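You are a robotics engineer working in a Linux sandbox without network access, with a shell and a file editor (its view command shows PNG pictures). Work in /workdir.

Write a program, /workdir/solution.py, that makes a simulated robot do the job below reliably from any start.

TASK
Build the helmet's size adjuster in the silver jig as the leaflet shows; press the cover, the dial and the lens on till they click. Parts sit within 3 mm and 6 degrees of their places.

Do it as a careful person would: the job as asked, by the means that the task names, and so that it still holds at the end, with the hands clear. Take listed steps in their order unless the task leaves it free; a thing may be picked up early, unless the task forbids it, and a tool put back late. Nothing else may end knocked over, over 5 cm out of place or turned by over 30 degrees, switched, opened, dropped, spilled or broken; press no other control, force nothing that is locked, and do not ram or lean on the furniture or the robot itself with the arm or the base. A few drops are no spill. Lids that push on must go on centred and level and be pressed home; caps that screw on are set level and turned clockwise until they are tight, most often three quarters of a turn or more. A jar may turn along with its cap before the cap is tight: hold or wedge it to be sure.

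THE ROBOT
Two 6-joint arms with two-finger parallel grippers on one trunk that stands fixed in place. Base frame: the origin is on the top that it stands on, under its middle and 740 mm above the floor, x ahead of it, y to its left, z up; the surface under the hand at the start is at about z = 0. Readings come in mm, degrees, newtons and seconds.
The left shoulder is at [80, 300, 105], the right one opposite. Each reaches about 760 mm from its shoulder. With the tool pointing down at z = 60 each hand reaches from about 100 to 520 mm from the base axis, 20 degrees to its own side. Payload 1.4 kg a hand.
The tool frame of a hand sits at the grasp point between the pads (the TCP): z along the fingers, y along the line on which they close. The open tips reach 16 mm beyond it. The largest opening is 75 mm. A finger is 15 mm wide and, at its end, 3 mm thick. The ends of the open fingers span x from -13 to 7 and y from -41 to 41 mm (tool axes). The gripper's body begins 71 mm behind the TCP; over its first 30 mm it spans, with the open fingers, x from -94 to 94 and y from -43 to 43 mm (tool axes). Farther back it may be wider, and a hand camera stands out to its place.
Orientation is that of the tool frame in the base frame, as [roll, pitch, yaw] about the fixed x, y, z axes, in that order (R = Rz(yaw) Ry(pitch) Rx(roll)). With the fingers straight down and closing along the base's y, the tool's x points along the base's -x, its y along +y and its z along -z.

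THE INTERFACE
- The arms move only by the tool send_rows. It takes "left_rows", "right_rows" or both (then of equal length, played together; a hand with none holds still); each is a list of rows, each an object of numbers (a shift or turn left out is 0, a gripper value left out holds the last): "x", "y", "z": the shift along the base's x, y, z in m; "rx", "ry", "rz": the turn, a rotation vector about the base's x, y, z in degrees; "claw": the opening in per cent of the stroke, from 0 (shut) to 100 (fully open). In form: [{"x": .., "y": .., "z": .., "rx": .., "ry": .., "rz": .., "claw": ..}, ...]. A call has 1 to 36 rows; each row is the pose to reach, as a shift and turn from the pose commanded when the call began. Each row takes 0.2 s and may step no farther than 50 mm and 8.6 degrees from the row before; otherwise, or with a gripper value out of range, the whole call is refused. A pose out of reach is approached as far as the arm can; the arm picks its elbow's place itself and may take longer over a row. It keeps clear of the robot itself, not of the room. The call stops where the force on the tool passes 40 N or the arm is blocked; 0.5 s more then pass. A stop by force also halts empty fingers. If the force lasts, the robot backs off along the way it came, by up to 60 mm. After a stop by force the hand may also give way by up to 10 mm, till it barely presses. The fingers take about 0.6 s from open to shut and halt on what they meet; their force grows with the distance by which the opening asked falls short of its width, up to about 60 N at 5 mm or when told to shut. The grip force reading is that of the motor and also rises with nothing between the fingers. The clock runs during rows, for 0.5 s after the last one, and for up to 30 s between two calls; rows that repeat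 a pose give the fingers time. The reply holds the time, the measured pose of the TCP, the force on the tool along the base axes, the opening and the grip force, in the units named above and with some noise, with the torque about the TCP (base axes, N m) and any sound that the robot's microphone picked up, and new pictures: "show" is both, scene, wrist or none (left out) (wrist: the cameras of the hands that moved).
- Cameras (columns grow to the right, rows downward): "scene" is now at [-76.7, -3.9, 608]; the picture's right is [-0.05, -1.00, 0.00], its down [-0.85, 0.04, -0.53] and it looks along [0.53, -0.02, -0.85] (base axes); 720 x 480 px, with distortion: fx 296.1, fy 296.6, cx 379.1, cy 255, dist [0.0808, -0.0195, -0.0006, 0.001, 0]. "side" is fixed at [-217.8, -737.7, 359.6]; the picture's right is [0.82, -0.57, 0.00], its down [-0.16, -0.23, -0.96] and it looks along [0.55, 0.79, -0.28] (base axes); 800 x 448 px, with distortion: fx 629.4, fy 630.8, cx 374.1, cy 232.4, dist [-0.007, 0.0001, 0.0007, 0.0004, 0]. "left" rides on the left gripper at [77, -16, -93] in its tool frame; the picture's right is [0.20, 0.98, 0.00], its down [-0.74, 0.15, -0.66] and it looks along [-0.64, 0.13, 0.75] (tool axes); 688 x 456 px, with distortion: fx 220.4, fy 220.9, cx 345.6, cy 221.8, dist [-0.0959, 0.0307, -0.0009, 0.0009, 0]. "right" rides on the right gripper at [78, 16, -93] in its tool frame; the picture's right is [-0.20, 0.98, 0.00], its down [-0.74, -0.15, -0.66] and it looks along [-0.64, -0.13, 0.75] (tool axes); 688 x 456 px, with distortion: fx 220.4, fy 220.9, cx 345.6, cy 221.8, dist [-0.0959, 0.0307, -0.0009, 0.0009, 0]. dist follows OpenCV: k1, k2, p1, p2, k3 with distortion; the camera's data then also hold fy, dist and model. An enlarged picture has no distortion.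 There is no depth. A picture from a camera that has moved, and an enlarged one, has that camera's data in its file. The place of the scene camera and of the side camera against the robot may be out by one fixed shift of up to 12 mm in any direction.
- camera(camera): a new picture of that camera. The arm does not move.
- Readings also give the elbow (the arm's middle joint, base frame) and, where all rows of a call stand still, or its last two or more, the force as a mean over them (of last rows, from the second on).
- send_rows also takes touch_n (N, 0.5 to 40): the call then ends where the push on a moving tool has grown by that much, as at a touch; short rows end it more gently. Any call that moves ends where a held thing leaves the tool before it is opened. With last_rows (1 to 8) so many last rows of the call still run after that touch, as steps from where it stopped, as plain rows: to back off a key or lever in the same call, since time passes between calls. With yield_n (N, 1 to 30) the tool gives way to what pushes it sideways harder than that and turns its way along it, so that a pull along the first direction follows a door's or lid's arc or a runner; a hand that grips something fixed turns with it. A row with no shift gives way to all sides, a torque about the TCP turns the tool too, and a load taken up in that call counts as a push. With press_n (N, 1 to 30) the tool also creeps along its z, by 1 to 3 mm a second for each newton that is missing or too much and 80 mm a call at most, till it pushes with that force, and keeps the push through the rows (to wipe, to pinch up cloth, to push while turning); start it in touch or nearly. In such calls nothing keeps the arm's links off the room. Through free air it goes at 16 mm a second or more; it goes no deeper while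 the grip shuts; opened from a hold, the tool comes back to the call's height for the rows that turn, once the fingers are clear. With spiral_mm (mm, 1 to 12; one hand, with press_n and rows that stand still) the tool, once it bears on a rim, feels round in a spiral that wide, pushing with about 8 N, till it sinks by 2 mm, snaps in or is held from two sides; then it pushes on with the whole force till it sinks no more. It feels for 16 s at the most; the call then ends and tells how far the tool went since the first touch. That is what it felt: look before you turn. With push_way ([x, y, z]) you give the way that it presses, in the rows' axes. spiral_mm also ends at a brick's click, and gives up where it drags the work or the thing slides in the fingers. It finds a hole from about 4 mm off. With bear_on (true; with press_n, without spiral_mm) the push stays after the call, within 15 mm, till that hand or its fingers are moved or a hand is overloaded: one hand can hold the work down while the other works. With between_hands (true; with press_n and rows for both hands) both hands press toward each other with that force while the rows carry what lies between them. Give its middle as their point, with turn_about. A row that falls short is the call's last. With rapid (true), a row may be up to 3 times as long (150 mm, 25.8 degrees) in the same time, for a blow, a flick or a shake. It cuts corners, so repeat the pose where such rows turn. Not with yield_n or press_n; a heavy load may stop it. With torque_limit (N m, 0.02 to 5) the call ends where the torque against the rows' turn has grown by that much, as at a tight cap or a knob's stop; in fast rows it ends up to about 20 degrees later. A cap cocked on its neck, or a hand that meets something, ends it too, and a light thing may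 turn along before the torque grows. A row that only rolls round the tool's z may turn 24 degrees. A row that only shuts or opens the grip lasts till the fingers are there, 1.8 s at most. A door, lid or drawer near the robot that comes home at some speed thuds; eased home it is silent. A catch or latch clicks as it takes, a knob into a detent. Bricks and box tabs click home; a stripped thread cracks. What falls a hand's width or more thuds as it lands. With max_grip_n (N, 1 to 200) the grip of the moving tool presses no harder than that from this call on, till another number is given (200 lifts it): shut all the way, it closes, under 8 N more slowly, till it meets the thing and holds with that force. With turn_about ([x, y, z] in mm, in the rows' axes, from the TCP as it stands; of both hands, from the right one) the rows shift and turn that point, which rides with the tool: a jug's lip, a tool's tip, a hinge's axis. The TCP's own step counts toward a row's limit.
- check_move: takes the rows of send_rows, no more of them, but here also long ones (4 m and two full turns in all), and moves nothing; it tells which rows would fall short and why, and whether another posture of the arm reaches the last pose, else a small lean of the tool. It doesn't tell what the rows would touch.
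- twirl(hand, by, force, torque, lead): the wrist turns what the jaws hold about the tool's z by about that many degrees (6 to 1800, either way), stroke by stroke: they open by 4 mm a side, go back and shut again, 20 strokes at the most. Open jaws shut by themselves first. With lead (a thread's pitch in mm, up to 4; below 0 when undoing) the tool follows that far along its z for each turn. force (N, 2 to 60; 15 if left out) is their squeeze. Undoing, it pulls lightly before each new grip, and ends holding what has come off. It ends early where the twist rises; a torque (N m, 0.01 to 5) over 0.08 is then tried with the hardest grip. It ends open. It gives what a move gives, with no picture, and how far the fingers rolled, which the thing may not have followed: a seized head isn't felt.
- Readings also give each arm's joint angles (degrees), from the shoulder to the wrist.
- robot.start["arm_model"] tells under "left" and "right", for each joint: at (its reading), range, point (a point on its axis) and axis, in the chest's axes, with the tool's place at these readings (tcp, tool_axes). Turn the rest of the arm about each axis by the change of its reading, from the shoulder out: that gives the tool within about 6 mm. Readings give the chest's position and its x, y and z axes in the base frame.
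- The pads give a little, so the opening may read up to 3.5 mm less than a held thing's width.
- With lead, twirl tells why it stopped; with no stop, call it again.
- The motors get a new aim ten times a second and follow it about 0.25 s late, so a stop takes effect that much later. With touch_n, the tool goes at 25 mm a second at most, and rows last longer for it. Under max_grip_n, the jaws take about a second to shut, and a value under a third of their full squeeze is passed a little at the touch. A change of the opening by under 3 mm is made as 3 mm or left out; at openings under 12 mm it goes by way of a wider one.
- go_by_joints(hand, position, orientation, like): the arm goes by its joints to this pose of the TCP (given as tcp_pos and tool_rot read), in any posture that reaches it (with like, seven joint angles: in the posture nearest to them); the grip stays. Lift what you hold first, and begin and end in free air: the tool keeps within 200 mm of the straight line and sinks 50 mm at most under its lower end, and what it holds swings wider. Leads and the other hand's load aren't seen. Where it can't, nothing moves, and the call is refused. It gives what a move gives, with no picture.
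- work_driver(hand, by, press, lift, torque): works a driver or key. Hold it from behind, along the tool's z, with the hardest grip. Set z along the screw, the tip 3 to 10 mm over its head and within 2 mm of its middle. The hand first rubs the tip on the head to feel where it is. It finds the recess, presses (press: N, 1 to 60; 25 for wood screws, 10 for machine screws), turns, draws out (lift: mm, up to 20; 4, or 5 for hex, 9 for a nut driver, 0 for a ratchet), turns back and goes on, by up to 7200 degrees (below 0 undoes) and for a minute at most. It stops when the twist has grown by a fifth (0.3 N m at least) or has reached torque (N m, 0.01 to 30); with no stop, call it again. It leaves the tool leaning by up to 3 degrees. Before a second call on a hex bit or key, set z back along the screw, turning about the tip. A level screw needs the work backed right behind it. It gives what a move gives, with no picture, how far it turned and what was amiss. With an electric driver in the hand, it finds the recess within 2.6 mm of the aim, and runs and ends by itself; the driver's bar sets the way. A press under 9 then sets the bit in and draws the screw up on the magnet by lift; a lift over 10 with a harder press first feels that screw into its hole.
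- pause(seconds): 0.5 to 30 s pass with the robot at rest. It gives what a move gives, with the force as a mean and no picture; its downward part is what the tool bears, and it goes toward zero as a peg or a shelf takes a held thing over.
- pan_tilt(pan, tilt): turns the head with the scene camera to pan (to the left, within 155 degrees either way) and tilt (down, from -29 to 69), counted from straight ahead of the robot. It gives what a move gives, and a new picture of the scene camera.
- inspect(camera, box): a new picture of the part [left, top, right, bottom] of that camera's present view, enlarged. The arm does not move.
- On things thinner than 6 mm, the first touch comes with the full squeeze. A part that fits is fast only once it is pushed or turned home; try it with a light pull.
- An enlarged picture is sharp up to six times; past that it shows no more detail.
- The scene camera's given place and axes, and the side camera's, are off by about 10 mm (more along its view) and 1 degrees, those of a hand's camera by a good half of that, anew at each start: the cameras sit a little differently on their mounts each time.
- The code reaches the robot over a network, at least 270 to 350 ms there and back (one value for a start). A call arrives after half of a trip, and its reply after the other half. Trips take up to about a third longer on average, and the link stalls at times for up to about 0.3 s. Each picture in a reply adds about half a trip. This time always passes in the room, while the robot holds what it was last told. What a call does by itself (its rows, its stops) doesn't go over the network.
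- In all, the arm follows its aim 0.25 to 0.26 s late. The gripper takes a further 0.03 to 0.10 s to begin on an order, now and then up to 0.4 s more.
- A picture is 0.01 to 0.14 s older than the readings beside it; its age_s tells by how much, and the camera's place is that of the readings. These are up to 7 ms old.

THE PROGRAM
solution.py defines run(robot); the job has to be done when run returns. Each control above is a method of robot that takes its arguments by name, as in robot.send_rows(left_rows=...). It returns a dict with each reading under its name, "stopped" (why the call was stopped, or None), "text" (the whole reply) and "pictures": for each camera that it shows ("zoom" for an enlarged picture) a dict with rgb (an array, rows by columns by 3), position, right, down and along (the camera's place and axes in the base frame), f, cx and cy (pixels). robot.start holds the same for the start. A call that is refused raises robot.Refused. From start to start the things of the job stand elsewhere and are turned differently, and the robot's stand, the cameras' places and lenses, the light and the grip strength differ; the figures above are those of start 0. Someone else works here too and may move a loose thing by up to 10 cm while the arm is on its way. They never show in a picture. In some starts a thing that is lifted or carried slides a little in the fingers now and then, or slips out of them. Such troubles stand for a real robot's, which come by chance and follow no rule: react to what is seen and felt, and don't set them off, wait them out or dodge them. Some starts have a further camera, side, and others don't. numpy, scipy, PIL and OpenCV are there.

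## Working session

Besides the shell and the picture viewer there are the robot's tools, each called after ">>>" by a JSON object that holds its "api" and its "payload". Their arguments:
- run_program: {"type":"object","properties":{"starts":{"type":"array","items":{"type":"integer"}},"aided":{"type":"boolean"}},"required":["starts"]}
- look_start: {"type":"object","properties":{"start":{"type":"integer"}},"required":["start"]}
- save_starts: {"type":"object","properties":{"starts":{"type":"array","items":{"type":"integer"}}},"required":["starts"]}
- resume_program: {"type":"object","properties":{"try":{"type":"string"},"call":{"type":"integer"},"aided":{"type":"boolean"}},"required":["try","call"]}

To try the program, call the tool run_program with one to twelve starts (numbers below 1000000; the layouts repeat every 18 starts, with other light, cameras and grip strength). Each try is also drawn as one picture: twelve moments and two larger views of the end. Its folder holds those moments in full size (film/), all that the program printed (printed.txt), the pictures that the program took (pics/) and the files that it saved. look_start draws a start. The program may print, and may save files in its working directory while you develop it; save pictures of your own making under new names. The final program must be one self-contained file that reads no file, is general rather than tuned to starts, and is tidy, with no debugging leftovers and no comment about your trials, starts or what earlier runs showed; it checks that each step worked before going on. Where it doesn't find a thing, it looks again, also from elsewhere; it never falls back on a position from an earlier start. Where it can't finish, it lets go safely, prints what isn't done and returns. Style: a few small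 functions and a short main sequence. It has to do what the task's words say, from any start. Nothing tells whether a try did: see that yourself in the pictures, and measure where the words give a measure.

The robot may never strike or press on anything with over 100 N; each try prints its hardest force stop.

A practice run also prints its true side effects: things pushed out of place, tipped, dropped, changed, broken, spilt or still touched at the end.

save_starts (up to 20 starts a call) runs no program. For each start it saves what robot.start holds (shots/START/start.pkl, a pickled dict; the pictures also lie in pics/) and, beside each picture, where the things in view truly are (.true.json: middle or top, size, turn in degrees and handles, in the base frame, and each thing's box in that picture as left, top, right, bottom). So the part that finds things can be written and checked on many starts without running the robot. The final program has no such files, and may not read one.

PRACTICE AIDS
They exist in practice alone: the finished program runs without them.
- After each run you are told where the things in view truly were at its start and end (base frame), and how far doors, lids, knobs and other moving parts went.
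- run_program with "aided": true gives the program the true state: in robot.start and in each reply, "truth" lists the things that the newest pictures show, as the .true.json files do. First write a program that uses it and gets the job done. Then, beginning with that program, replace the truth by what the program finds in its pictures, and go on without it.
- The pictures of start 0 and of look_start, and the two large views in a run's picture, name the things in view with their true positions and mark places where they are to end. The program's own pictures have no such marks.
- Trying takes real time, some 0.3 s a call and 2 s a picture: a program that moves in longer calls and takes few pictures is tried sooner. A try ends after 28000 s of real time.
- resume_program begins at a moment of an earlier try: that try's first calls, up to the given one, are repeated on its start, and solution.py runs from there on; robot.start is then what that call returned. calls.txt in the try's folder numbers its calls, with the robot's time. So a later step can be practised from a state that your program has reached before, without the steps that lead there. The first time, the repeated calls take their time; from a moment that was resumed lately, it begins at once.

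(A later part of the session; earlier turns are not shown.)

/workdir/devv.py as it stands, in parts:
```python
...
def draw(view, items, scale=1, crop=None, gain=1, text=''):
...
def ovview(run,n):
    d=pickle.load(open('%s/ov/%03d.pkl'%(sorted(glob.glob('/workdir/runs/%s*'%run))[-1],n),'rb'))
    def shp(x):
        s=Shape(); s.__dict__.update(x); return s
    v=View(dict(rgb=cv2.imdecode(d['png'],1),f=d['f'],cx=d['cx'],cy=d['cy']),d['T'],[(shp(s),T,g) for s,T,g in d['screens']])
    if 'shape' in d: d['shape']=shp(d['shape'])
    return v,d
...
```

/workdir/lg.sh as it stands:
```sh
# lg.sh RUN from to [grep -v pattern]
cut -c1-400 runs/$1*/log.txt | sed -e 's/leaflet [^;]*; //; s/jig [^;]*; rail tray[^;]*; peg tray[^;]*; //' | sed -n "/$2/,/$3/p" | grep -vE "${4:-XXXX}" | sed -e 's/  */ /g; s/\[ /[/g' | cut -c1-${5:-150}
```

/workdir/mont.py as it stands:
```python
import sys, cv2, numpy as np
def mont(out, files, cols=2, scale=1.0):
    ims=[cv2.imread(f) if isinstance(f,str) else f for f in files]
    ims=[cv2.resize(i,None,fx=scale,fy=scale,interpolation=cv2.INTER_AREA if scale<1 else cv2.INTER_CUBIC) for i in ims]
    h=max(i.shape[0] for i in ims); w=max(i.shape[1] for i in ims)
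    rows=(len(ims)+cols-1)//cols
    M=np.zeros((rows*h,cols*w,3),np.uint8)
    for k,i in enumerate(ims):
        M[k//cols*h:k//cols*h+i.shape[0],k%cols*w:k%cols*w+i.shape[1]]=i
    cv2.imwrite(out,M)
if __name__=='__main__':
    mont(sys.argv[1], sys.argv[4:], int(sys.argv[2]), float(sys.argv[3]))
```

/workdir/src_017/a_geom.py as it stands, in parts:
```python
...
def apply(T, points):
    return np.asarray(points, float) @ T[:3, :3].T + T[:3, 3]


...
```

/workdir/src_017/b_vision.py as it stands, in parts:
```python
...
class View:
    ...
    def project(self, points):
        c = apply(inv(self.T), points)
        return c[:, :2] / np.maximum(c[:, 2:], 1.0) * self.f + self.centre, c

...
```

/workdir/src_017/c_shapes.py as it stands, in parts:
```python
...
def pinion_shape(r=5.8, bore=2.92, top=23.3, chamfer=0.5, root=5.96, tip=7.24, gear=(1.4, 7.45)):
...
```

```bash
cd /workdir; bash lg.sh 017_start83 "== pinion" "^end" "XXXX" 220 | head -120
```

```text
== pinion t=265
 snapshot call 144
 go room 35 [1.4 1.7 2.5 0.2 -0.5 0.5] F [0.0, 0.7, -1.3] open 74.7
 #40 scout pinion 1.2 (array([316.3, -332.8, 10.3]), 95)
 #41 pinion rough 0.50 [0.4 -0.2 -1.8 -3.0 -2.9 0.2] at [316.7 -333.0 8.4] tilt 97
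 go room 52 [1.6 -2.2 -0.1 0.1 -0.4 -0.3] F [-2.3, 0.0, 0.0] open 74.7
 #42 scout pinion 1.3 (array([319.7, -333.8, 9.6]), 92)
 #43 pinion rough 0.40 [-1.3 -2.0 -6.2 -12.1 4.8 -1.4] at [318.4 -335.8 3.4] tilt 87
 go room 33 [-1.2 -0.2 0.1 0.0 0.6 0.0] F [1.2, 0.1, 1.2] open 74.7
 #44 scout pinion 0.7 (array([452.5, -297.2, -1.5]), 0)
 #45 pinion rough 0.21 [-28.9 7.4 -4.9 -3.0 17.0 -10.4] at [423.6 -289.9 -6.4] tilt 17
 go room 40 [1.4 1.5 2.4 -0.2 -0.5 -0.5] F [4.2, -0.8, 1.2] open 74.7
 #46 scout pinion 0.7 (array([336.0, -408.0, 11.3]), 1)
 #47 pinion rough 0.34 [-1.3 2.1 -3.2 10.9 2.6 4.4] at [334.6 -405.9 8.2] tilt 12
 go room 54 [-2.5 -0.2 -1.5 1.2 0.9 0.8] F [0.7, -0.5, 0.9] open 74.7
 #48 scout pinion 0.6 (array([341.2, -405.0, 8.4]), 76)
 #49 pinion rough 0.36 [-4.5 -6.2 16.7 0.9 9.3 1.4] at [336.7 -411.2 25.1] tilt 67
 go room 33 [2.6 0.7 1.3 1.0 -0.9 -0.7] F [-1.5, -1.4, -0.1] open 74.7
 #50 scout pinion 0.3 None
 go room 45 [-1.2 -1.5 -4.2 -0.9 0.6 -0.2] F [1.0, 1.5, 0.6] open 74.7
 #51 scout pinion 0.3 None
 go room 30 [0.2 -0.9 2.6 -0.1 0.6 0.8] F [1.0, -3.4, 1.5] open 74.7
 #52 scout pinion 0.4 (array([8.0, -409.9, 9.7]), 82)
 go room -50 [-0.1 2.6 -1.8 0.3 -0.3 -0.7] F [1.5, 3.6, 1.5] open 74.7
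 #53 scout pinion 0.6 (array([66.6, 249.4, 10.9]), 110)
 go room 32 [-0.5 -0.5 2.2 -0.3 -0.0 0.9] F [0.0, 0.2, -0.3] open 74.7
 go room 29 [-0.8 -2.6 2.2 -0.2 -0.2 0.3] F [-2.1, 1.5, -1.5] open 74.9
 #54 scout pinion 0.3 None
 go room 54 [-0.6 -0.4 -0.3 0.5 0.1 0.4] F [0.6, -1.0, 0.7] open 74.9
 #55 scout pinion 0.6 (array([277.1, -83.0, 17.0]), 98)
 go room 29 [1.1 -2.3 0.2 -0.5 -0.0 0.2] F [0.1, -1.1, 0.6] open 74.9
 #56 scout pinion 0.3 None
 go room 36 [0.1 2.2 -0.3 -0.2 -0.5 -1.0] F [-1.2, 0.4, -1.2] open 74.9
 #57 scout pinion 0.6 (array([460.3, 136.1, 11.0]), 79)
 go room 33 [1.0 -0.7 -0.4 -0.3 0.0 -0.1] F [-0.6, 0.3, -0.1] open 74.9
 #58 scout pinion 0.4 (array([83.6, 272.4, 0.8]), 94)
 go room 24 [-0.5 -1.0 1.6 0.3 -0.4 0.6] F [-1.6, -1.0, -1.0] open 74.9
 #59 scout pinion 0.3 None
 go room 72 [-2.3 1.2 -2.5 -0.6 0.0 -0.6] F [0.0, 0.6, 0.0] open 74.9
 #60 scout pinion 0.3 None
 go room 34 [0.7 2.9 0.9 0.5 -0.2 -0.2] F [0.5, 0.3, -0.2] open 74.9
 #61 scout pinion 0.4 (array([17.5, 334.2, 4.9]), 83)
TROUBLE the pinion isn't to be seen
 go room 31 [1.5 0.0 1.4 0.1 0.4 0.5] F [0.0, 1.5, 0.4] open 74.9
 stand 0.91 [-23.1 0.8 7.7 -0.0 0.2 0.1]
 #62 search pinion 1.0 (298,-321,6 t99); cover 5.3 (196,257,-1 t1); ratchet ring 4.9 (352,-385,10 t24); spacer 2.3 (356,-430,12 t5); dial 6.5 (183,-43,0 t0); lamp board 7.5 (255,-429,-0 t0); lens 5.7 (430,-391,-1 t0)
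 go room 77 [0.8 -1.8 -0.9 0.1 -0.0 0.4] F [-1.8, -0.7, -1.0] open 74.9
 go room 63 [-0.8 0.3 0.1 0.4 -0.3 -0.7] F [-1.2, 0.3, -0.8] open 74.7
 stand 0.92 [-23.1 0.8 7.8 -0.0 0.3 0.1]
 #63 search pinion 1.0 (298,-321,6 t99); cover 5.3 (196,257,-1 t1); ratchet ring 4.9 (352,-385,10 t24); spacer 2.3 (356,-430,12 t5); dial 6.5 (183,-43,0 t0); lamp board 7.5 (255,-429,-0 t0); lens 5.7 (430,-391,-1 t0)
 snapshot call 201
 go room 73 [-1.6 2.5 -0.2 -0.4 -0.0 -0.4] F [-0.1, 3.2, 1.2] open 74.9
 go room 60 [-1.1 1.8 -2.1 -0.1 1.1 0.4] F [1.1, -0.2, 1.9] open 74.7
 #64 scout pinion 0.3 None
 #65 pinion rough 0.61 [20.5 -10.2 -1.8 -9.8 -1.9 -169.3] at [318.1 -331.2 4.1] tilt 93
 plan pinion right cost 201 tilt 96 lean 4 room 2.1 [-4.7 296.3 74.2 3.0 -2.1 7.5]
 go room 31 [1.5 -0.6 3.0 0.1 -0.8 -0.3] F [0.6, -0.9, 1.0] open 23.0
 #66 pinion rough 0.62 [-0.4 -1.4 0.6 -0.3 -0.4 -0.0] at [317.7 -332.6 4.7] tilt 93
 #67 pinion fine 0.63 [0.5 -0.0 -0.4 0.7 0.4 -0.1] at [318.1 -332.6 4.3] tilt 93
 grasp [0.5 -0.1 -0.2 -0.4 -0.1 0.4] F [-0.5, -0.3, 1.1] open 23.0
 shut F [0.6, 0.3, 0.4] open 13.1
 #68 pinion held 0.68 [-1.8 -0.0 3.5 2.4 -2.2 1.6] at [315.4 -332.8 31.0] tilt 95
 seating inf None
 spot [280.0 -300.0 9.0] 98 98
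 go room 34 [0.7 -0.8 3.6 -0.1 -0.1 -0.2] F [0.6, 0.8, 1.9] open 12.9
 touch [0.6 0.3 -0.8 -0.1 -0.3 -0.0] F [-0.7, 1.3, 5.7] open 12.9
 open F [-0.6, -0.6, 1.4] open 23.0
 snapshot call 221
 go room 32 [0.8 2.0 2.1 -0.1 -0.4 0.3] F [-0.6, -0.8, -1.8] open 74.7
 #69 scout pinion 1.5 (array([276.1, -302.5, 10.9]), 90)
 #70 pinion rough 0.53 [2.9 -2.0 -7.0 -3.3 8.5 -3.4] at [279.0 -304.5 3.9] tilt 86
 go room 31 [-1.1 0.5 0.2 -0.1 0.3 0.1] F [1.3, -0.5, 0.4] open 74.7
 #71 scout pinion 1.1 (array([277.2, -300.2, 4.1]), 90)
 #72 pinion rough 0.74 [-0.3 0.1 1.6 4.2 6.7 1.3] at [276.9 -300.1 5.7] tilt 93
 plan pinion right cost 115 tilt 55 lean 39 room 1.6 [-37.7 266.3 15.7 26.8 28.7 -54.9]
 go room 32 [0.6 -1.7 1.6 -0.3 -0.4 0.2] F [0.2, -0.5, 0.6] open 23.0
 #73 pinion rough 0.62 [-4.0 -6.3 3.4 7.2 -10.8 -2.7] at [272.9 -306.4 9.0] tilt 102
 plan pinion right cost 191 tilt 96 lean 6 room 4.1 [-23.0 208.8 74.1 -1.3 6.1 -76.5]
 go room 23 [0.0 0.6 -1.2 0.9 0.1 -0.5] F [1.2, -1.0, 0.1] open 23.0
 #74 pinion rough 0.76 [2.0 3.0 -3.1 -7.3 9.2 3.5] at [274.9 -303.4 5.9] tilt 93
 #75 pinion fine 0.72 [0.7 1.0 0.8 0.7 0.5 0.2] at [275.6 -302.5 6.7] tilt 94
 grasp [-0.1 -0.1 0.3 -0.6 -0.4 -0.3] F [0.0, 0.2, 1.0] open 23.0
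 shut F [0.5, -0.4, 0.5] open 10.3
 #76 pinion held 0.69 [0.0 -0.9 0.1 0.1 -3.1 -0.4] at [274.4 -302.1 32.3] tilt 94
 seating inf None
 spot [280.0 -300.0 8.5] 146 97
 go room 34 [1.9 -1.2 4.0 0.0 -0.4 -0.3] F [-0.5, -1.1, 0.7] open 10.3
 touch [-0.6 -0.3 -1.5 0.0 -0.3 -0.2] F [-0.5, -0.6, 4.6] open 10.3
 open F [-0.1, -0.4, 1.0] open 22.2
 snapshot call 245
 go room 33 [1.7 -0.6 1.1 0.3 -0.2 -0.2] F [1.1, -0.9, 0.9] open 74.5
 #77 scout pinion 1.4 (array([280.7, -298.7, 8.5]), 92)
 #78 pinion rough 0.75 [1.2 -0.6 -2.0 -1.6 7.5 0.0] at [281.8 -299.3 6.5] tilt 93
 plan pinion right cost 120 tilt 55 lean 38 room 0.8 [-32.8 294.6 17.1 25.8 29.4 -33.4]
 go room 32 [-1.6 0.2 1.6 0.0 -0.3 0.7] F [-0.4, -0.2, 0.1] open 22.4
 #79 pinion rough 0.63 [-5.4 -4.1 -1.0 2.4 10.3 0.7] at [276.4 -303.4 5.5] tilt 98
 #80 pinion fine 0.56 [-0.2 0.5 2.5 3.2 -3.5 -0.1] at [276.2 -303.0 8.0] tilt 100
 grasp [1.6 -3.7 13.1 0.2 1.7 -0.4] F [-0.6, -1.5, 16.4] open 22.2
TROUBLE the fingers don't get round the pinion
 go room 31 [-0.1 -0.8 -2.4 0.2 -0.2 -0.2] F [-0.3, -1.7, -0.3] open 30.6
 stand 0.91 [-23.1 0.8 7.7 -0.0 0.2 0.1]
 #81 search pinion 2.4 (291,-292,4 t87); cover 5.3 (196,257,-1 t1); ratchet ring 4.9 (352,-385,10 t24); spacer 0.9 (351,-421,15 t14); dial 6.5 (183,-43,0 t0); lamp board 7.5 (254,-429,-0 t0); lens 5.7 (430,-391,-1 t0)
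 snapshot call 265
 go room 58 [0.2 0.5 1.5 -0.1 -0.2 -0.2] F [-0.1, 0.1, -0.1] open 74.9
 #82 scout pinion 1.4 (array([281.8, -298.6, 8.0]), 91)
 #83 pinion rough 0.75 [0.9 -0.5 -1.4 -0.5 7.6 0.2] at [282.8 -299.1 6.6] tilt 93
 plan spacer right cost 7 tilt 0 lean 14 room 4.2 [-21.3 303.7 97.6 -9.5 9.9 62.8]
 go room 26 [-0.8 -0.3 2.6 -0.6 -0.2 0.4] F [-1.7, 2.7, 0.6] open 29.8
 #84 spacer rough 0.31 [-7.0 19.3 -5.3 14.7 7.8 5.1] at [343.9 -401.5 9.2] tilt 21
TROUBLE the spacer isn't where it seemed to be
 go room 56 [0.5 -0.3 3.6 -0.2 0.3 0.6] F [-1.4, -2.1, 0.7] open 37.8
 stand 0.91 [-23.1 0.8 7.7 -0.0 0.2 0.1]
 #85 search pinion 2.3 (291,-292,4 t87); cover 5.3 (196,257,-1 t1); ratchet ring 4.9 (352,-385,10 t24); spacer 0.6 (351,-421,15 t14); dial 6.4 (183,-43,0 t0); lamp board 7.5 (255,-429,-0 t0); lens 5.7 (430,-391,-1 t0)
 snapshot call 279
 go room 58 [2.1 -1.0 1.9 0.0 -0.1 -0.9] F [1.6, 0.3, 0.3] open 74.9
 #86 scout pinion 1.4 (array([281.9, -299.3, 8.5]), 92)
 #87 pinion rough 0.76 [1.0 -0.6 -1.7 -0.6 6.8 0.6] at [282.9 -299.9 6.9] tilt 93
 plan spacer right cost 7 tilt 0 lean 14 room 5.9 [-36.3 310.3 82.6 -6.5 12.1 -57.1]
 go room 26 [-1.6 1.0 -1.0 -0.4 0.2 0.9] F [-1.6, 1.5, 1.8] open 29.8
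 #88 spacer rough 0.37 [-13.0 -21.2 -6.0 -4.7 17.0 -7.3] at [337.9 -441.9 8.5] tilt 4
```

```bash
cd /workdir && bash lg.sh 017_start65 "== pinion" "== cover" "XXXX" 200 | head -150
```

```text
== pinion t=229
 snapshot call 129
 go room 35 [0.5 0.6 0.7 0.0 -0.6 0.7] F [0.8, 0.5, 0.2] open 74.2
 #36 scout pinion 1.0 (array([455.9, -309.4, -1.8]), 0)
 #37 pinion rough 0.24 [53.1 18.2 -17.6 2.4 -2.6 -6.6] at [509.0 -291.1 -19.4] tilt 4
 go room 30 [-1.5 -0.8 2.1 0.1 0.5 -0.0] F [-0.4, 0.7, -0.8] open 74.2
 #38 scout pinion 0.3 None
 go room 34 [2.3 -0.5 0.3 -0.0 -0.6 -0.6] F [-4.8, -0.7, -1.6] open 74.2
 #39 scout pinion 1.6 (array([319.9, -334.7, 9.6]), 91)
 #40 pinion rough 0.50 [-0.7 -0.8 -2.4 -3.9 4.1 -1.4] at [319.3 -335.5 7.2] tilt 87
 go room 48 [-0.6 1.0 -1.3 0.6 0.4 0.9] F [-1.9, 1.3, -2.0] open 74.2
 #41 scout pinion 0.8 (array([334.3, -401.4, 8.3]), 95)
 #42 pinion rough 0.33 [17.4 -11.0 3.2 -5.7 -19.3 177.4] at [351.7 -412.4 11.4] tilt 93
 go room 63 [1.0 -0.9 1.5 -0.1 -0.9 -1.1] F [-1.6, 0.7, -1.4] open 74.2
 #43 scout pinion 0.5 (array([339.3, -449.6, 16.6]), 1)
 go room 38 [-2.3 0.5 -0.3 -0.9 0.3 0.1] F [1.0, 1.2, 1.1] open 74.2
 #44 scout pinion 0.3 None
 go room 41 [0.5 -0.6 -0.1 0.3 -0.8 1.1] F [-2.1, -1.1, -1.0] open 74.2
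 #45 scout pinion 0.3 None
 go room 33 [-1.2 -0.9 -0.8 -0.0 -0.1 0.1] F [0.5, -1.3, -0.5] open 74.2
 #46 scout pinion 0.4 (array([2.1, -335.3, 2.0]), 86)
 go room -50 [1.7 1.9 0.9 -0.1 -0.5 -1.2] F [0.2, -0.1, 0.1] open 74.2
 #47 scout pinion 0.3 None
 go room 33 [-0.1 -1.5 -1.0 -0.4 0.1 1.0] F [-0.2, -0.3, -1.3] open 74.2
 go room 65 [-0.7 -1.4 0.1 0.4 0.3 0.6] F [0.8, -0.9, 0.5] open 74.8
 #48 scout pinion 0.7 (array([94.7, -192.7, 6.5]), 83)
 #49 pinion rough 0.26 [-6.9 -68.8 11.3 3.0 -24.9 -177.4] at [87.8 -261.5 17.8] tilt 99
 go room 58 [1.0 -1.1 1.8 -0.5 -0.7 -0.4] F [0.2, 0.8, 0.5] open 74.8
 #50 scout pinion 0.3 None
 go room 31 [1.2 -0.3 -0.7 0.5 -0.1 0.3] F [1.8, -0.9, -1.3] open 74.8
 #51 scout pinion 0.3 None
 go room -50 [-1.6 1.4 -1.7 -0.2 -0.1 -0.8] F [0.8, -1.1, -0.5] open 74.8
 #52 scout pinion 0.3 None
 go room 33 [-0.5 1.0 0.2 -0.2 -0.5 0.9] F [5.5, -0.5, 1.9] open 74.8
 #53 scout pinion 0.8 (array([462.9, 126.8, 6.6]), 73)
 #54 pinion rough 0.66 [5.7 -42.3 1.8 32.2 41.6 170.1] at [468.6 84.5 8.4] tilt 107
 plan pinion left cost 337 tilt 96 lean 54 room -14.8 [-12.6 334.1 -8.2 -51.3 -21.6 90.7]
 go room 31 [1.3 0.0 3.3 0.3 -0.6 -0.3] F [-0.3, -0.6, 0.4] open 22.9
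 #55 pinion rough 0.38 [51.8 34.5 -11.2 -26.8 -27.8 -161.7] at [520.5 119.0 -2.8] tilt 82
TROUBLE the pinion isn't where it seemed to be
 go room 34 [0.4 0.8 -2.2 0.2 -0.1 -0.3] F [-0.6, -0.2, -0.2] open 30.9
 stand 0.92 [23.3 25.4 -14.5 1.4 -0.5 -0.0]
 #56 search pinion 0.9 (296,-317,10 t101); cover 5.4 (196,257,-0 t0); ratchet ring 5.5 (353,-386,10 t24); spacer 1.8 (356,-431,11 t2); dial 5.7 (183,-43,0 t0); lamp board 6.3 (255,-428,-0 t0); lens 5.
 go room 78 [-0.4 -0.6 4.2 -0.0 -0.4 0.4] F [3.0, -0.2, 0.5] open 30.9
 go room 63 [1.6 -0.4 0.2 0.3 -0.1 -0.9] F [2.3, -0.7, -0.1] open 74.2
 stand 0.93 [23.3 25.3 -14.3 1.4 -0.4 0.0]
 #57 search pinion 0.9 (296,-317,10 t101); cover 5.4 (196,257,-0 t0); ratchet ring 5.5 (353,-386,10 t24); spacer 1.8 (356,-431,11 t2); dial 5.7 (183,-43,0 t0); lamp board 6.3 (255,-428,-0 t0); lens 5.
 snapshot call 184
 go room 73 [-0.6 -0.8 -1.2 -0.8 -0.2 -0.4] F [0.1, 0.9, -0.1] open 30.9
 go room 62 [-1.7 1.9 0.0 0.1 1.3 0.5] F [0.9, 1.0, 1.0] open 74.2
 #58 scout pinion 0.7 (array([471.5, -309.9, 11.3]), 112)
 #59 pinion rough 0.35 [22.6 -0.4 -16.7 8.9 -13.9 6.9] at [494.1 -310.3 -5.4] tilt 125
 go room 31 [-0.7 0.2 1.5 -0.8 0.0 0.1] F [-0.1, -0.2, 1.2] open 74.2
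 #60 scout pinion 0.4 (array([451.3, -300.5, -1.6]), 0)
 go room 36 [1.9 -1.9 -3.1 -0.0 -0.7 -0.7] F [-3.0, 0.5, -0.6] open 74.2
 #61 scout pinion 1.2 (array([320.4, -334.1, 9.2]), 91)
 #62 pinion rough 0.51 [-0.6 -0.8 -2.3 -0.1 3.6 -1.3] at [319.8 -334.9 6.9] tilt 87
 go room 46 [-0.4 0.3 0.0 0.6 0.6 0.8] F [2.8, -1.8, 1.9] open 74.2
 #63 scout pinion 1.0 (array([326.3, -442.0, 3.0]), 0)
 #64 pinion rough 0.27 [17.8 -2.6 -13.4 -1.4 -13.9 4.6] at [344.0 -444.6 -10.3] tilt 14
 go room 55 [1.3 -2.5 0.9 -0.2 -1.0 -0.7] F [-2.0, 1.0, -1.0] open 74.2
 #65 scout pinion 0.5 (array([339.3, -449.8, 17.2]), 1)
 go room 38 [-1.7 3.7 2.6 -0.8 0.7 0.2] F [0.8, 0.6, -0.1] open 74.2
 #66 scout pinion 0.4 (array([260.2, -83.8, 16.4]), 90)
 go room 41 [-0.4 1.5 -0.7 0.4 -1.3 0.6] F [-2.0, -1.9, -0.6] open 74.2
 #67 scout pinion 0.3 None
 go room 34 [-0.4 -4.5 -0.8 0.2 -0.8 0.4] F [-0.1, -0.7, -0.1] open 74.2
 #68 scout pinion 0.5 (array([21.1, -356.4, 10.4]), 105)
 go room -50 [0.0 2.3 -0.5 0.2 -0.4 -1.1] F [1.3, 1.4, -0.6] open 74.2
 #69 scout pinion 0.3 None
 go room 32 [-0.3 -0.2 0.6 -0.2 0.0 0.6] F [0.6, 0.0, -1.1] open 74.2
 go room 65 [0.7 0.4 -0.6 -0.4 -0.1 0.3] F [-0.3, 0.2, 0.4] open 74.0
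 #70 scout pinion 0.6 (array([92.9, -286.8, 4.4]), 94)
 go room 58 [1.5 -2.7 -0.5 -0.1 -0.5 -0.1] F [-0.9, 0.8, -0.2] open 74.0
 #71 scout pinion 0.3 None
 go room 31 [-1.3 1.2 1.8 0.4 0.1 0.1] F [0.8, -0.3, -0.6] open 74.0
 #72 scout pinion 0.3 None
 go room -50 [-1.4 0.7 1.1 0.1 -0.1 -0.6] F [0.3, -0.9, -1.0] open 74.0
 #73 scout pinion 0.5 (array([-35.4, 499.6, 6.9]), 90)
 go room 34 [0.1 3.2 -0.8 0.0 -0.3 0.8] F [5.0, -0.7, 1.7] open 74.0
 #74 scout pinion 0.6 (array([461.7, 129.9, 8.5]), 80)
 #75 pinion rough 0.69 [14.4 -53.7 -9.3 25.2 32.8 165.8] at [476.0 76.2 -0.9] tilt 107
TROUBLE the pinion is out of reach
 go room 71 [-1.3 0.3 -1.3 -0.2 -0.3 -0.4] F [-0.7, 0.9, 0.0] open 74.0
 stand 0.92 [23.3 25.3 -14.5 1.4 -0.5 -0.0]
 #76 search pinion 1.0 (296,-317,10 t100); cover 5.4 (196,257,-0 t0); ratchet ring 5.5 (353,-386,10 t24); spacer 1.8 (355,-429,14 t3); dial 5.7 (183,-43,0 t0); lamp board 6.4 (255,-428,-0 t0); lens 5.
 go room 79 [0.7 -1.9 0.5 0.1 -0.1 0.1] F [-1.5, 0.3, -0.6] open 74.0
 go room 63 [-0.3 1.2 -0.1 0.3 0.0 -0.4] F [-2.0, 0.1, -1.0] open 74.2
 stand 0.93 [23.3 25.3 -14.3 1.4 -0.4 0.0]
 #77 search pinion 1.0 (296,-317,10 t100); cover 5.4 (196,257,-0 t0); ratchet ring 5.5 (353,-386,10 t24); spacer 1.8 (355,-429,14 t3); dial 5.7 (183,-43,0 t0); lamp board 6.4 (255,-428,-0 t0); lens 5.
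 snapshot call 235
 go room 73 [0.9 -0.4 -0.3 -0.2 -0.1 -0.4] F [-0.6, 0.5, 0.7] open 74.0
 go room 63 [-1.7 2.0 0.5 -0.1 0.7 -0.0] F [1.3, 0.2, 0.3] open 74.2
 #78 scout pinion 0.6 (array([469.3, -309.9, 12.9]), 112)
 #79 pinion rough 0.66 [22.4 -15.1 -5.2 -10.6 -4.3 -164.5] at [318.6 -332.5 4.8] tilt 93
 plan pinion right cost 198 tilt 96 lean 4 room 2.5 [-4.5 295.5 75.1 2.5 -2.9 6.9]
 go room 31 [2.0 -1.1 0.9 0.2 -0.5 0.3] F [-1.0, -0.6, 1.0] open 22.6
 #80 pinion rough 0.63 [-0.8 -0.5 -0.5 0.7 0.1 0.1] at [317.8 -333.0 4.3] tilt 93
 #81 pinion fine 0.64 [-1.2 0.2 3.2 1.1 -0.9 0.2] at [316.6 -332.7 7.5] tilt 94
 grasp [-0.0 -0.4 0.8 -0.4 0.1 -0.3] F [-1.1, 0.5, 0.9] open 22.6
 shut F [0.5, 0.4, 0.6] open 12.8
 #82 pinion held 0.69 [0.3 -0.7 1.2 -8.7 -2.7 -3.6] at [317.6 -333.6 32.1] tilt 96
 seating inf None
 spot [250.0 -270.0 8.8] 70 98
 go room 34 [0.9 -0.7 3.3 0.2 0.5 -0.1] F [0.8, -0.3, 0.0] open 12.8
 touch [-0.4 0.1 -1.1 0.4 0.1 -0.0] F [0.3, 1.1, 5.0] open 12.8
 open F [0.8, 0.2, 0.0] open 22.6
 snapshot call 254
 go room 34 [0.3 0.5 0.4 0.3 -0.3 -0.0] F [-1.0, -0.6, -1.3] open 74.8
 #83 scout pinion 1.5 (array([248.2, -273.4, 10.6]), 94)
 #84 pinion rough 0.62 [1.0 1.0 -3.6 2.2 -1.0 0.6] at [249.2 -272.4 7.0] tilt 95
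 plan ratchet ring right cost 10 tilt 0 lean 24 room 5.6 [-35.1 347.1 55.7 11.8 20.7 -53.4]
 go room 29 [-0.5 0.8 3.5 0.1 -0.1 0.6] F [0.1, 0.1, 0.8] open 34.8
 #85 ratchet ring rough 0.74 [-15.0 -16.6 -1.5 0.2 -3.1 5.0] at [337.7 -402.2 8.2] tilt 24
 plan ratchet ring right cost 14 tilt 0 lean 24 room 4.6 [-26.7 306.1 89.1 8.0 23.0 108.4]
 go room 37 [0.2 -1.7 -0.9 -0.4 0.5 -0.8] F [-0.3, -0.4, 1.0] open 34.8
 #86 ratchet ring rough 0.74 [4.8 2.6 0.5 -1.5 0.4 0.4] at [342.4 -399.6 8.7] tilt 23
 #87 ratchet ring fine 0.73 [0.1 0.1 -0.6 0.1 0.1 -0.1] at [342.6 -399.5 8.1] tilt 23
 grasp [0.2 0.0 -0.3 0.2 -0.1 0.2] F [-0.8, 0.6, -0.2] open 34.8
 shut F [0.2, -0.3, -0.8] open 22.6
 #88 ratchet ring held 0.67 [0.3 0.8 0.2 -0.1 -0.7 0.0] at [343.1 -397.9 33.9] tilt 23
 seating 2 None
 spot [280.0 -360.0 -0.5] -100 0
 go room 43 [-0.3 -1.1 3.3 0.3 0.2 -0.0] F [-0.7, 0.1, 0.4] open 22.6
 touch [0.4 -0.1 -1.6 0.3 0.3 -0.0] F [0.7, -1.2, 3.7] open 22.6
 open F [0.8, -1.2, 1.1] open 34.6
 snapshot call 276
 go room 27 [3.6 -2.2 1.6 0.4 -0.6 -0.3] F [0.5, -0.6, -0.4] open 74.7
 #89 scout pinion 1.6 (array([248.3, -273.0, 10.9]), 95)
 #90 pinion rough 0.61 [1.1 1.0 -3.2 -2.9 10.9 1.7] at [249.4 -272.1 7.7] tilt 97
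 plan lamp board right cost 2 tilt 0 lean 0 room 7.6 [-32.9 277.7 81.8 0.2 0.0 2.8]
 go room 32 [-3.3 -0.7 0.2 0.2 0.3 0.5] F [-1.7, 1.5, 0.0] open 31.9
 #91 lamp board rough 0.77 [-14.4 -15.4 -1.5 0.7 1.2 4.3] at [240.4 -443.8 -1.9] tilt 2
 plan lamp board right cost 2 tilt 0 lean 2 room 5.9 [-38.7 279.6 79.2 1.5 -0.2 -2.0]
 go room 33 [0.8 -0.5 1.3 -0.2 -0.3 0.2] F [2.4, -1.3, 0.2] open 31.9
 #92 lamp board rough 0.78 [-1.8 -1.0 0.2 -0.1 -0.0 12.4] at [238.6 -444.8 -1.6] tilt 1
 #93 lamp board fine 0.77 [0.0 1.1 -0.3 0.2 -0.3 -0.0] at [238.6 -443.7 -2.0] tilt 1
 grasp [0.7 -0.9 0.4 0.0 -0.1 -0.0] F [1.0, 0.3, -0.3] open 31.9
 shut F [-0.1, -0.6, 0.7] open 19.3
 #94 lamp board held 0.71 [-0.0 -0.2 0.5 0.5 0.2 -0.0] at [235.9 -441.9 23.4] tilt 2
 seating 2 None
 spot [280.0 -420.0 -0.1] 20 0
 go room 35 [-0.7 -1.2 3.6 -0.0 -0.3 -0.2] F [0.3, 0.2, 0.9] open 19.3
 touch [0.8 0.2 -1.5 -0.0 -0.4 -0.1] F [-0.1, 0.3, 4.2] open 19.3
 open F [0.0, -1.5, 1.5] open 31.3
 snapshot call 300
 go room 34 [2.9 0.2 0.5 0.2 -0.5 -0.6] F [-0.2, 0.2, 0.4] open 74.0
 #95 scout pinion 1.6 (array([248.3, -273.1, 10.9]), 95)
 #96 pinion rough 0.66 [1.2 0.9 -3.4 -2.0 7.3 1.2] at [249.5 -272.2 7.4] tilt 96
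 plan lamp board right cost 1 tilt 0 lean 0 room 8.0 [-28.0 295.2 82.3 0.0 -0.0 2.9]
```

```bash
cd /workdir && bash lg.sh 017_start65 "#96 pinion" "== cover" "go room|snapshot|stand|scout" 200 | head -110; cat ov.py
```

```text
 #96 pinion rough 0.66 [1.2 0.9 -3.4 -2.0 7.3 1.2] at [249.5 -272.2 7.4] tilt 96
 plan lamp board right cost 1 tilt 0 lean 0 room 8.0 [-28.0 295.2 82.3 0.0 -0.0 2.9]
 #97 lamp board rough 0.80 [0.3 -0.7 -2.5 -0.0 1.5 -14.1] at [281.2 -420.5 -2.5] tilt 1
 #98 lamp board fine 0.80 [-0.2 0.2 0.4 0.2 -0.2 -0.0] at [280.9 -420.2 -2.1] tilt 1
 grasp [0.4 -0.7 0.5 0.2 0.2 -0.3] F [-0.6, -0.4, 0.5] open 31.6
 shut F [0.5, 0.0, 0.7] open 19.2
 #99 lamp board held 0.71 [-0.8 -0.2 -0.1 -0.0 0.3 -0.0] at [278.9 -419.7 21.3] tilt 2
 seating 1 None
 spot [280.0 -420.0 -0.1] 0 0
 touch [0.3 -0.7 -1.9 -0.6 -0.4 0.2] F [0.6, 0.7, 4.2] open 19.2
 open F [-0.1, 0.0, -0.8] open 31.2
 #101 pinion rough 0.62 [1.1 0.9 -2.9 0.1 3.4 0.8] at [249.5 -272.0 8.1] tilt 95
 plan pinion right cost 135 tilt 55 lean 40 room -1.2 [-25.1 288.7 12.2 34.0 23.2 -35.9]
 #102 pinion rough 0.64 [-7.0 -6.7 -1.7 -3.3 12.5 0.2] at [242.6 -278.7 6.4] tilt 97
 #103 pinion fine 0.62 [-0.7 -0.2 -0.7 1.8 2.7 -0.0] at [241.8 -278.9 5.7] tilt 100
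 grasp [6.8 -7.1 12.7 -1.4 -2.5 -0.6] F [0.0, -4.9, 12.2] open 22.6
TROUBLE the fingers don't get round the pinion
 #104 search pinion 2.0 (255,-269,4 t90); cover 5.4 (196,257,-0 t0); ratchet ring 8.5 (289,-347,1 t4); spacer 1.8 (356,-431,11 t2); dial 5.8 (183,-43,0 t0); lamp board 7.1 (292,-404,-0 t0); lens 5.7 (
 #106 pinion rough 0.76 [0.5 -0.3 -0.2 -1.4 7.5 0.5] at [248.2 -275.1 6.9] tilt 93
 plan pinion right cost 146 tilt 55 lean 39 room 0.7 [-29.3 269.5 16.1 28.3 27.8 -29.4]
 #107 pinion rough 0.57 [-5.8 -4.6 -0.9 4.8 -5.1 -0.6] at [242.4 -279.7 6.0] tilt 96
 #108 pinion fine 0.64 [-0.5 -0.3 2.4 -2.3 3.1 0.2] at [242.0 -280.0 8.4] tilt 95
 grasp [2.4 -4.5 6.5 -0.1 -0.4 -0.4] F [0.6, -2.7, 7.2] open 22.6
TROUBLE the fingers don't get round the pinion
 #109 search pinion 2.0 (255,-269,4 t90); cover 5.4 (196,257,-0 t0); ratchet ring 8.6 (289,-347,1 t4); spacer 1.8 (356,-431,11 t2); dial 5.8 (183,-43,0 t0); lamp board 7.3 (288,-400,-0 t0); lens 5.7 (
 #111 pinion rough 0.75 [0.5 -0.5 -0.1 0.3 8.7 1.4] at [248.1 -274.7 7.4] tilt 97
 plan pinion right cost 190 tilt 55 lean 42 room -2.0 [-29.4 277.0 6.9 32.2 28.7 -26.9]
 #112 pinion rough 0.50 [-5.7 -5.3 1.1 4.9 -4.4 -2.5] at [242.3 -280.0 8.5] tilt 99
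 #113 pinion fine 0.53 [0.1 -0.5 0.5 2.8 0.9 -0.4] at [242.4 -280.5 9.0] tilt 102
 grasp [5.6 -9.0 17.5 -1.9 -1.2 -0.4] F [1.2, -5.0, 24.4] open 22.2
TROUBLE the fingers don't get round the pinion
 #114 search pinion 2.0 (255,-269,4 t90); cover 5.4 (196,257,-0 t0); ratchet ring 8.5 (289,-347,1 t4); spacer 1.8 (356,-431,11 t2); dial 5.7 (183,-43,0 t0); lamp board 6.4 (270,-389,-0 t0); lens 5.7 (
 #116 pinion rough 0.76 [0.3 -0.6 0.6 1.9 9.1 1.9] at [248.3 -275.0 7.7] tilt 96
 plan pinion right cost 194 tilt 96 lean 8 room 3.5 [-5.3 235.8 77.7 6.8 -3.3 -60.7]
 #117 pinion rough 0.80 [-3.7 -1.2 -1.1 -1.5 -2.4 -0.8] at [244.5 -276.1 6.6] tilt 94
 #118 pinion fine 0.75 [-0.1 0.8 -0.2 0.1 0.3 0.1] at [244.5 -275.3 6.3] tilt 94
 grasp [0.4 0.3 -0.3 -0.1 -0.4 -0.1] F [1.4, -0.4, 0.7] open 22.8
 shut F [0.7, -0.3, 1.1] open 10.3
 #119 pinion held 0.51 [0.6 0.8 1.1 0.5 -1.3 -0.3] at [243.0 -275.2 32.1] tilt 94
 seating inf None
 spot [220.0 -300.0 8.1] 74 96
 touch [1.2 0.3 -1.2 -0.4 -0.2 0.2] F [-0.9, 0.0, 4.5] open 10.3
 open F [-0.1, 0.1, 0.8] open 22.3
 #121 pinion rough 0.67 [1.9 -1.0 -2.5 1.1 15.9 2.8] at [223.6 -297.5 5.8] tilt 93
 plan pinion right cost 98 tilt 55 lean 38 room 4.4 [-40.1 246.1 15.8 30.9 23.8 -35.7]
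 #122 pinion rough 0.58 [-5.9 -5.2 -0.1 3.8 -8.0 -0.5] at [217.7 -302.7 5.7] tilt 96
 #123 pinion fine 0.62 [0.2 -0.4 3.4 -1.0 -0.2 -0.1] at [217.9 -303.1 9.0] tilt 95
 grasp [-0.7 0.2 -0.3 0.4 0.3 -0.2] F [0.1, -0.6, 0.3] open 22.2
 shut F [-0.2, -1.1, -0.3] open 10.3
 #124 pinion held 0.58 [-0.6 1.2 -4.6 -0.2 -1.3 -1.5] at [218.5 -301.3 29.8] tilt 94
 seating inf None
 spot [400.0 -180.0 1.1] 20 16
 touch [3.3 0.7 2.1 0.8 -0.9 0.2] F [-0.3, 0.0, 2.1] open 10.3
 touch [5.6 1.7 2.1 1.0 -1.6 0.1] F [-0.6, -1.0, 3.5] open 10.3
 open F [0.3, -0.4, 1.2] open 22.3
 plan pinion right cost 4 tilt 0 lean 0 room 8.7 [17.9 409.2 88.3 0.0 -0.0 -12.8]
 #125 pinion rough 0.71 [-5.0 -0.9 0.2 0.1 1.4 -5.0] at [400.6 -179.1 0.2] tilt 1
 #126 pinion fine 0.72 [-0.3 -0.6 -0.8 0.2 0.2 -0.1] at [400.3 -179.8 -0.6] tilt 2
 grasp [0.9 -0.2 -0.8 -0.3 0.0 -0.2] F [4.1, 1.4, -0.2] open 22.3
 shut F [1.0, 0.2, -1.0] open 10.3
 #127 pinion held 0.68 [-0.1 -0.1 0.8 0.2 0.1 0.1] at [398.5 -180.6 23.5] tilt 2
 seating 2 None
 #128 jig 0.73 [1.3 0.6 -0.5 0.3 0.5 0.5] at [291.9 -89.4 -0.5] tilt 1
 #129 pinion held 0.70 [-0.1 -0.0 0.2 -0.0 0.0 0.0] at [287.9 -90.1 54.3] tilt 1
 #130 housing seated 0.66 [-0.3 0.0 0.6 -0.1 -0.2 -0.1] at [290.5 -90.1 12.6] tilt 0
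 #131 jig 0.71 [0.7 -1.2 0.4 0.0 0.1 -0.3] at [291.3 -91.2 0.4] tilt 0
 #132 pinion held 0.73 [0.0 -0.0 0.0 0.0 -0.1 0.0] at [290.1 -89.5 52.5] tilt 1
 #133 housing seated 0.65 [-0.0 0.0 0.7 -0.1 -0.2 -0.0] at [290.4 -90.1 12.7] tilt 0
 probe [0.0 0.0 0.0]
 #134 jig 0.73 [-0.2 0.2 -0.4 0.0 0.0 -0.0] at [290.5 -89.8 -0.4] tilt 0
 #135 pinion held 0.70 [-0.0 -0.0 -0.2 -0.1 0.1 -0.2] at [289.8 -91.0 42.2] tilt 0
 #136 housing seated 0.62 [-0.0 -0.1 0.4 -0.0 -0.2 0.1] at [290.4 -90.1 12.4] tilt 0
 ready [0.0 -0.1 27.4 0.0 -0.5 -0.2] F [-0.6, -0.1, -0.7] open 10.3
 down 21 [1.7 1.3 25.1 0.2 -0.6 -0.2] F [0.4, 0.3, 2.3] open 10.3
 down 16 [1.6 1.1 24.0 0.4 -0.4 0.1] F [0.1, 0.9, 7.6] open 10.3
 press [1.4 1.2 24.0 0.4 -0.4 0.1] F [0.3, 0.6, 6.9] open 10.3
 wring [0.0 0.2 24.1 0.5 -0.1 -0.5] F [0.4, 1.0, 9.7] open 10.3
 probe [0.0 0.0 0.0]
 #137 jig 0.71 [-1.3 0.8 -0.2 -0.1 0.1 0.3] at [289.3 -89.2 -0.2] tilt 0
 #138 pinion held 0.70 [0.0 -0.0 0.1 -0.0 -0.0 0.0] at [292.5 -90.4 41.4] tilt 1
 #139 housing seated 0.63 [0.2 -0.2 0.6 0.0 -0.2 -0.1] at [290.6 -90.4 12.6] tilt 0
 ready [-0.4 0.0 25.6 -0.0 0.3 0.1] F [-1.1, -0.6, 0.0] open 10.3
 down 21 [-0.8 -0.3 23.8 -0.0 0.3 0.1] F [0.4, -0.1, 0.9] open 10.3
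 down 16 [-0.0 -0.6 16.4 -0.2 -0.0 0.1] F [-0.4, 0.5, 1.5] open 10.3
 down 11 [-0.2 -0.7 10.3 -0.3 0.1 0.1] F [0.4, -0.3, 0.5] open 10.3
 down 5 [-0.2 -0.2 5.1 -0.1 -0.1 0.1] F [0.5, -0.1, 1.2] open 10.3
 down 0 [0.4 -0.6 2.0 -0.0 -0.2 -0.1] F [1.4, 1.0, 2.5] open 10.3
 press [0.1 -0.3 1.5 0.0 -0.2 -0.1] F [1.8, 1.5, 6.8] open 10.3
 open F [0.3, -0.6, 0.2] open 22.3
 #140 jig 0.72 [0.2 -0.0 0.7 0.1 0.0 -0.1] at [290.8 -90.0 0.7] tilt 0
 #141 pinion seated 0.58 [0.7 -0.0 0.7 -0.1 0.0 0.3] at [291.4 -90.4 15.2] tilt 0
== cover t=1071
import sys,glob
from mont import mont
# ov.py run cols scale idx...   -> v/a.png
run=sorted(glob.glob('runs/%s*'%sys.argv[1]))[-1]
fs=[f for i in sys.argv[4:] for f in sorted(glob.glob('%s/ov/%03d*.jpg'%(run,int(i))))]
mont('v/a.png',fs,int(sys.argv[2]),float(sys.argv[3]))
```

```bash
cd /workdir && python ov.py 017_start83 4 0.6 40 41 42 43 64 65 67 68 72 73 79 80
```

```text
(no output)
```

View /workdir/v/a.png

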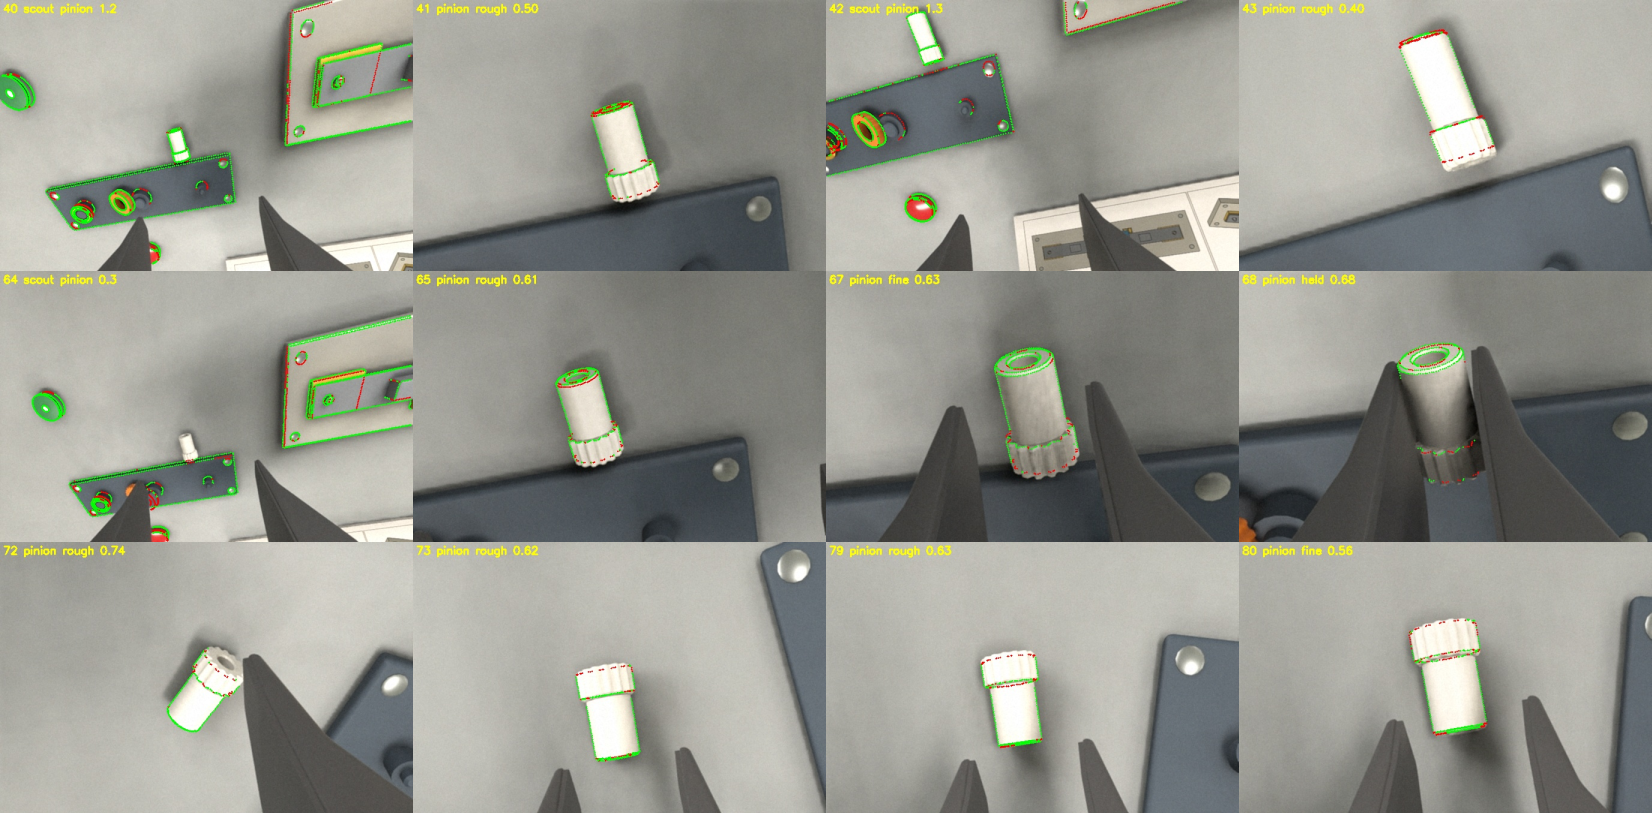

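```bash
cd /workdir && python - <<'E'
from devv import *
ims=[]
for run,n in ('017_start83',67),('017_start83',72),('017_start83',80),('017_start83',75),('017_start65',126),('017_start65',135):
    v,d=ovview(run,n); T=d['seen']; c=v.project(apply(T,[(0,0,11.)]))[0][0].astype(int)
    im=v.rgb[:,:,::-1]; im=cv2.copyMakeBorder(im,200,200,200,200,0)[c[1]+70:c[1]+330,c[0]+100:c[0]+300]
    a=cv2.resize(im,None,fx=1.5,fy=1.5,interpolation=cv2.INTER_CUBIC)
    b=draw(v,[(pinion_shape(),T)],1.5); b=cv2.copyMakeBorder(b,300,300,300,300,0); c2=(c*1.5).astype(int); b=b[c2[1]+105:c2[1]+495,c2[0]+150:c2[0]+450]
    ims.append(np.vstack([a,b]))
cv2.imwrite('v/a.png',np.hstack(ims))
E
```

```text
(no output)
```

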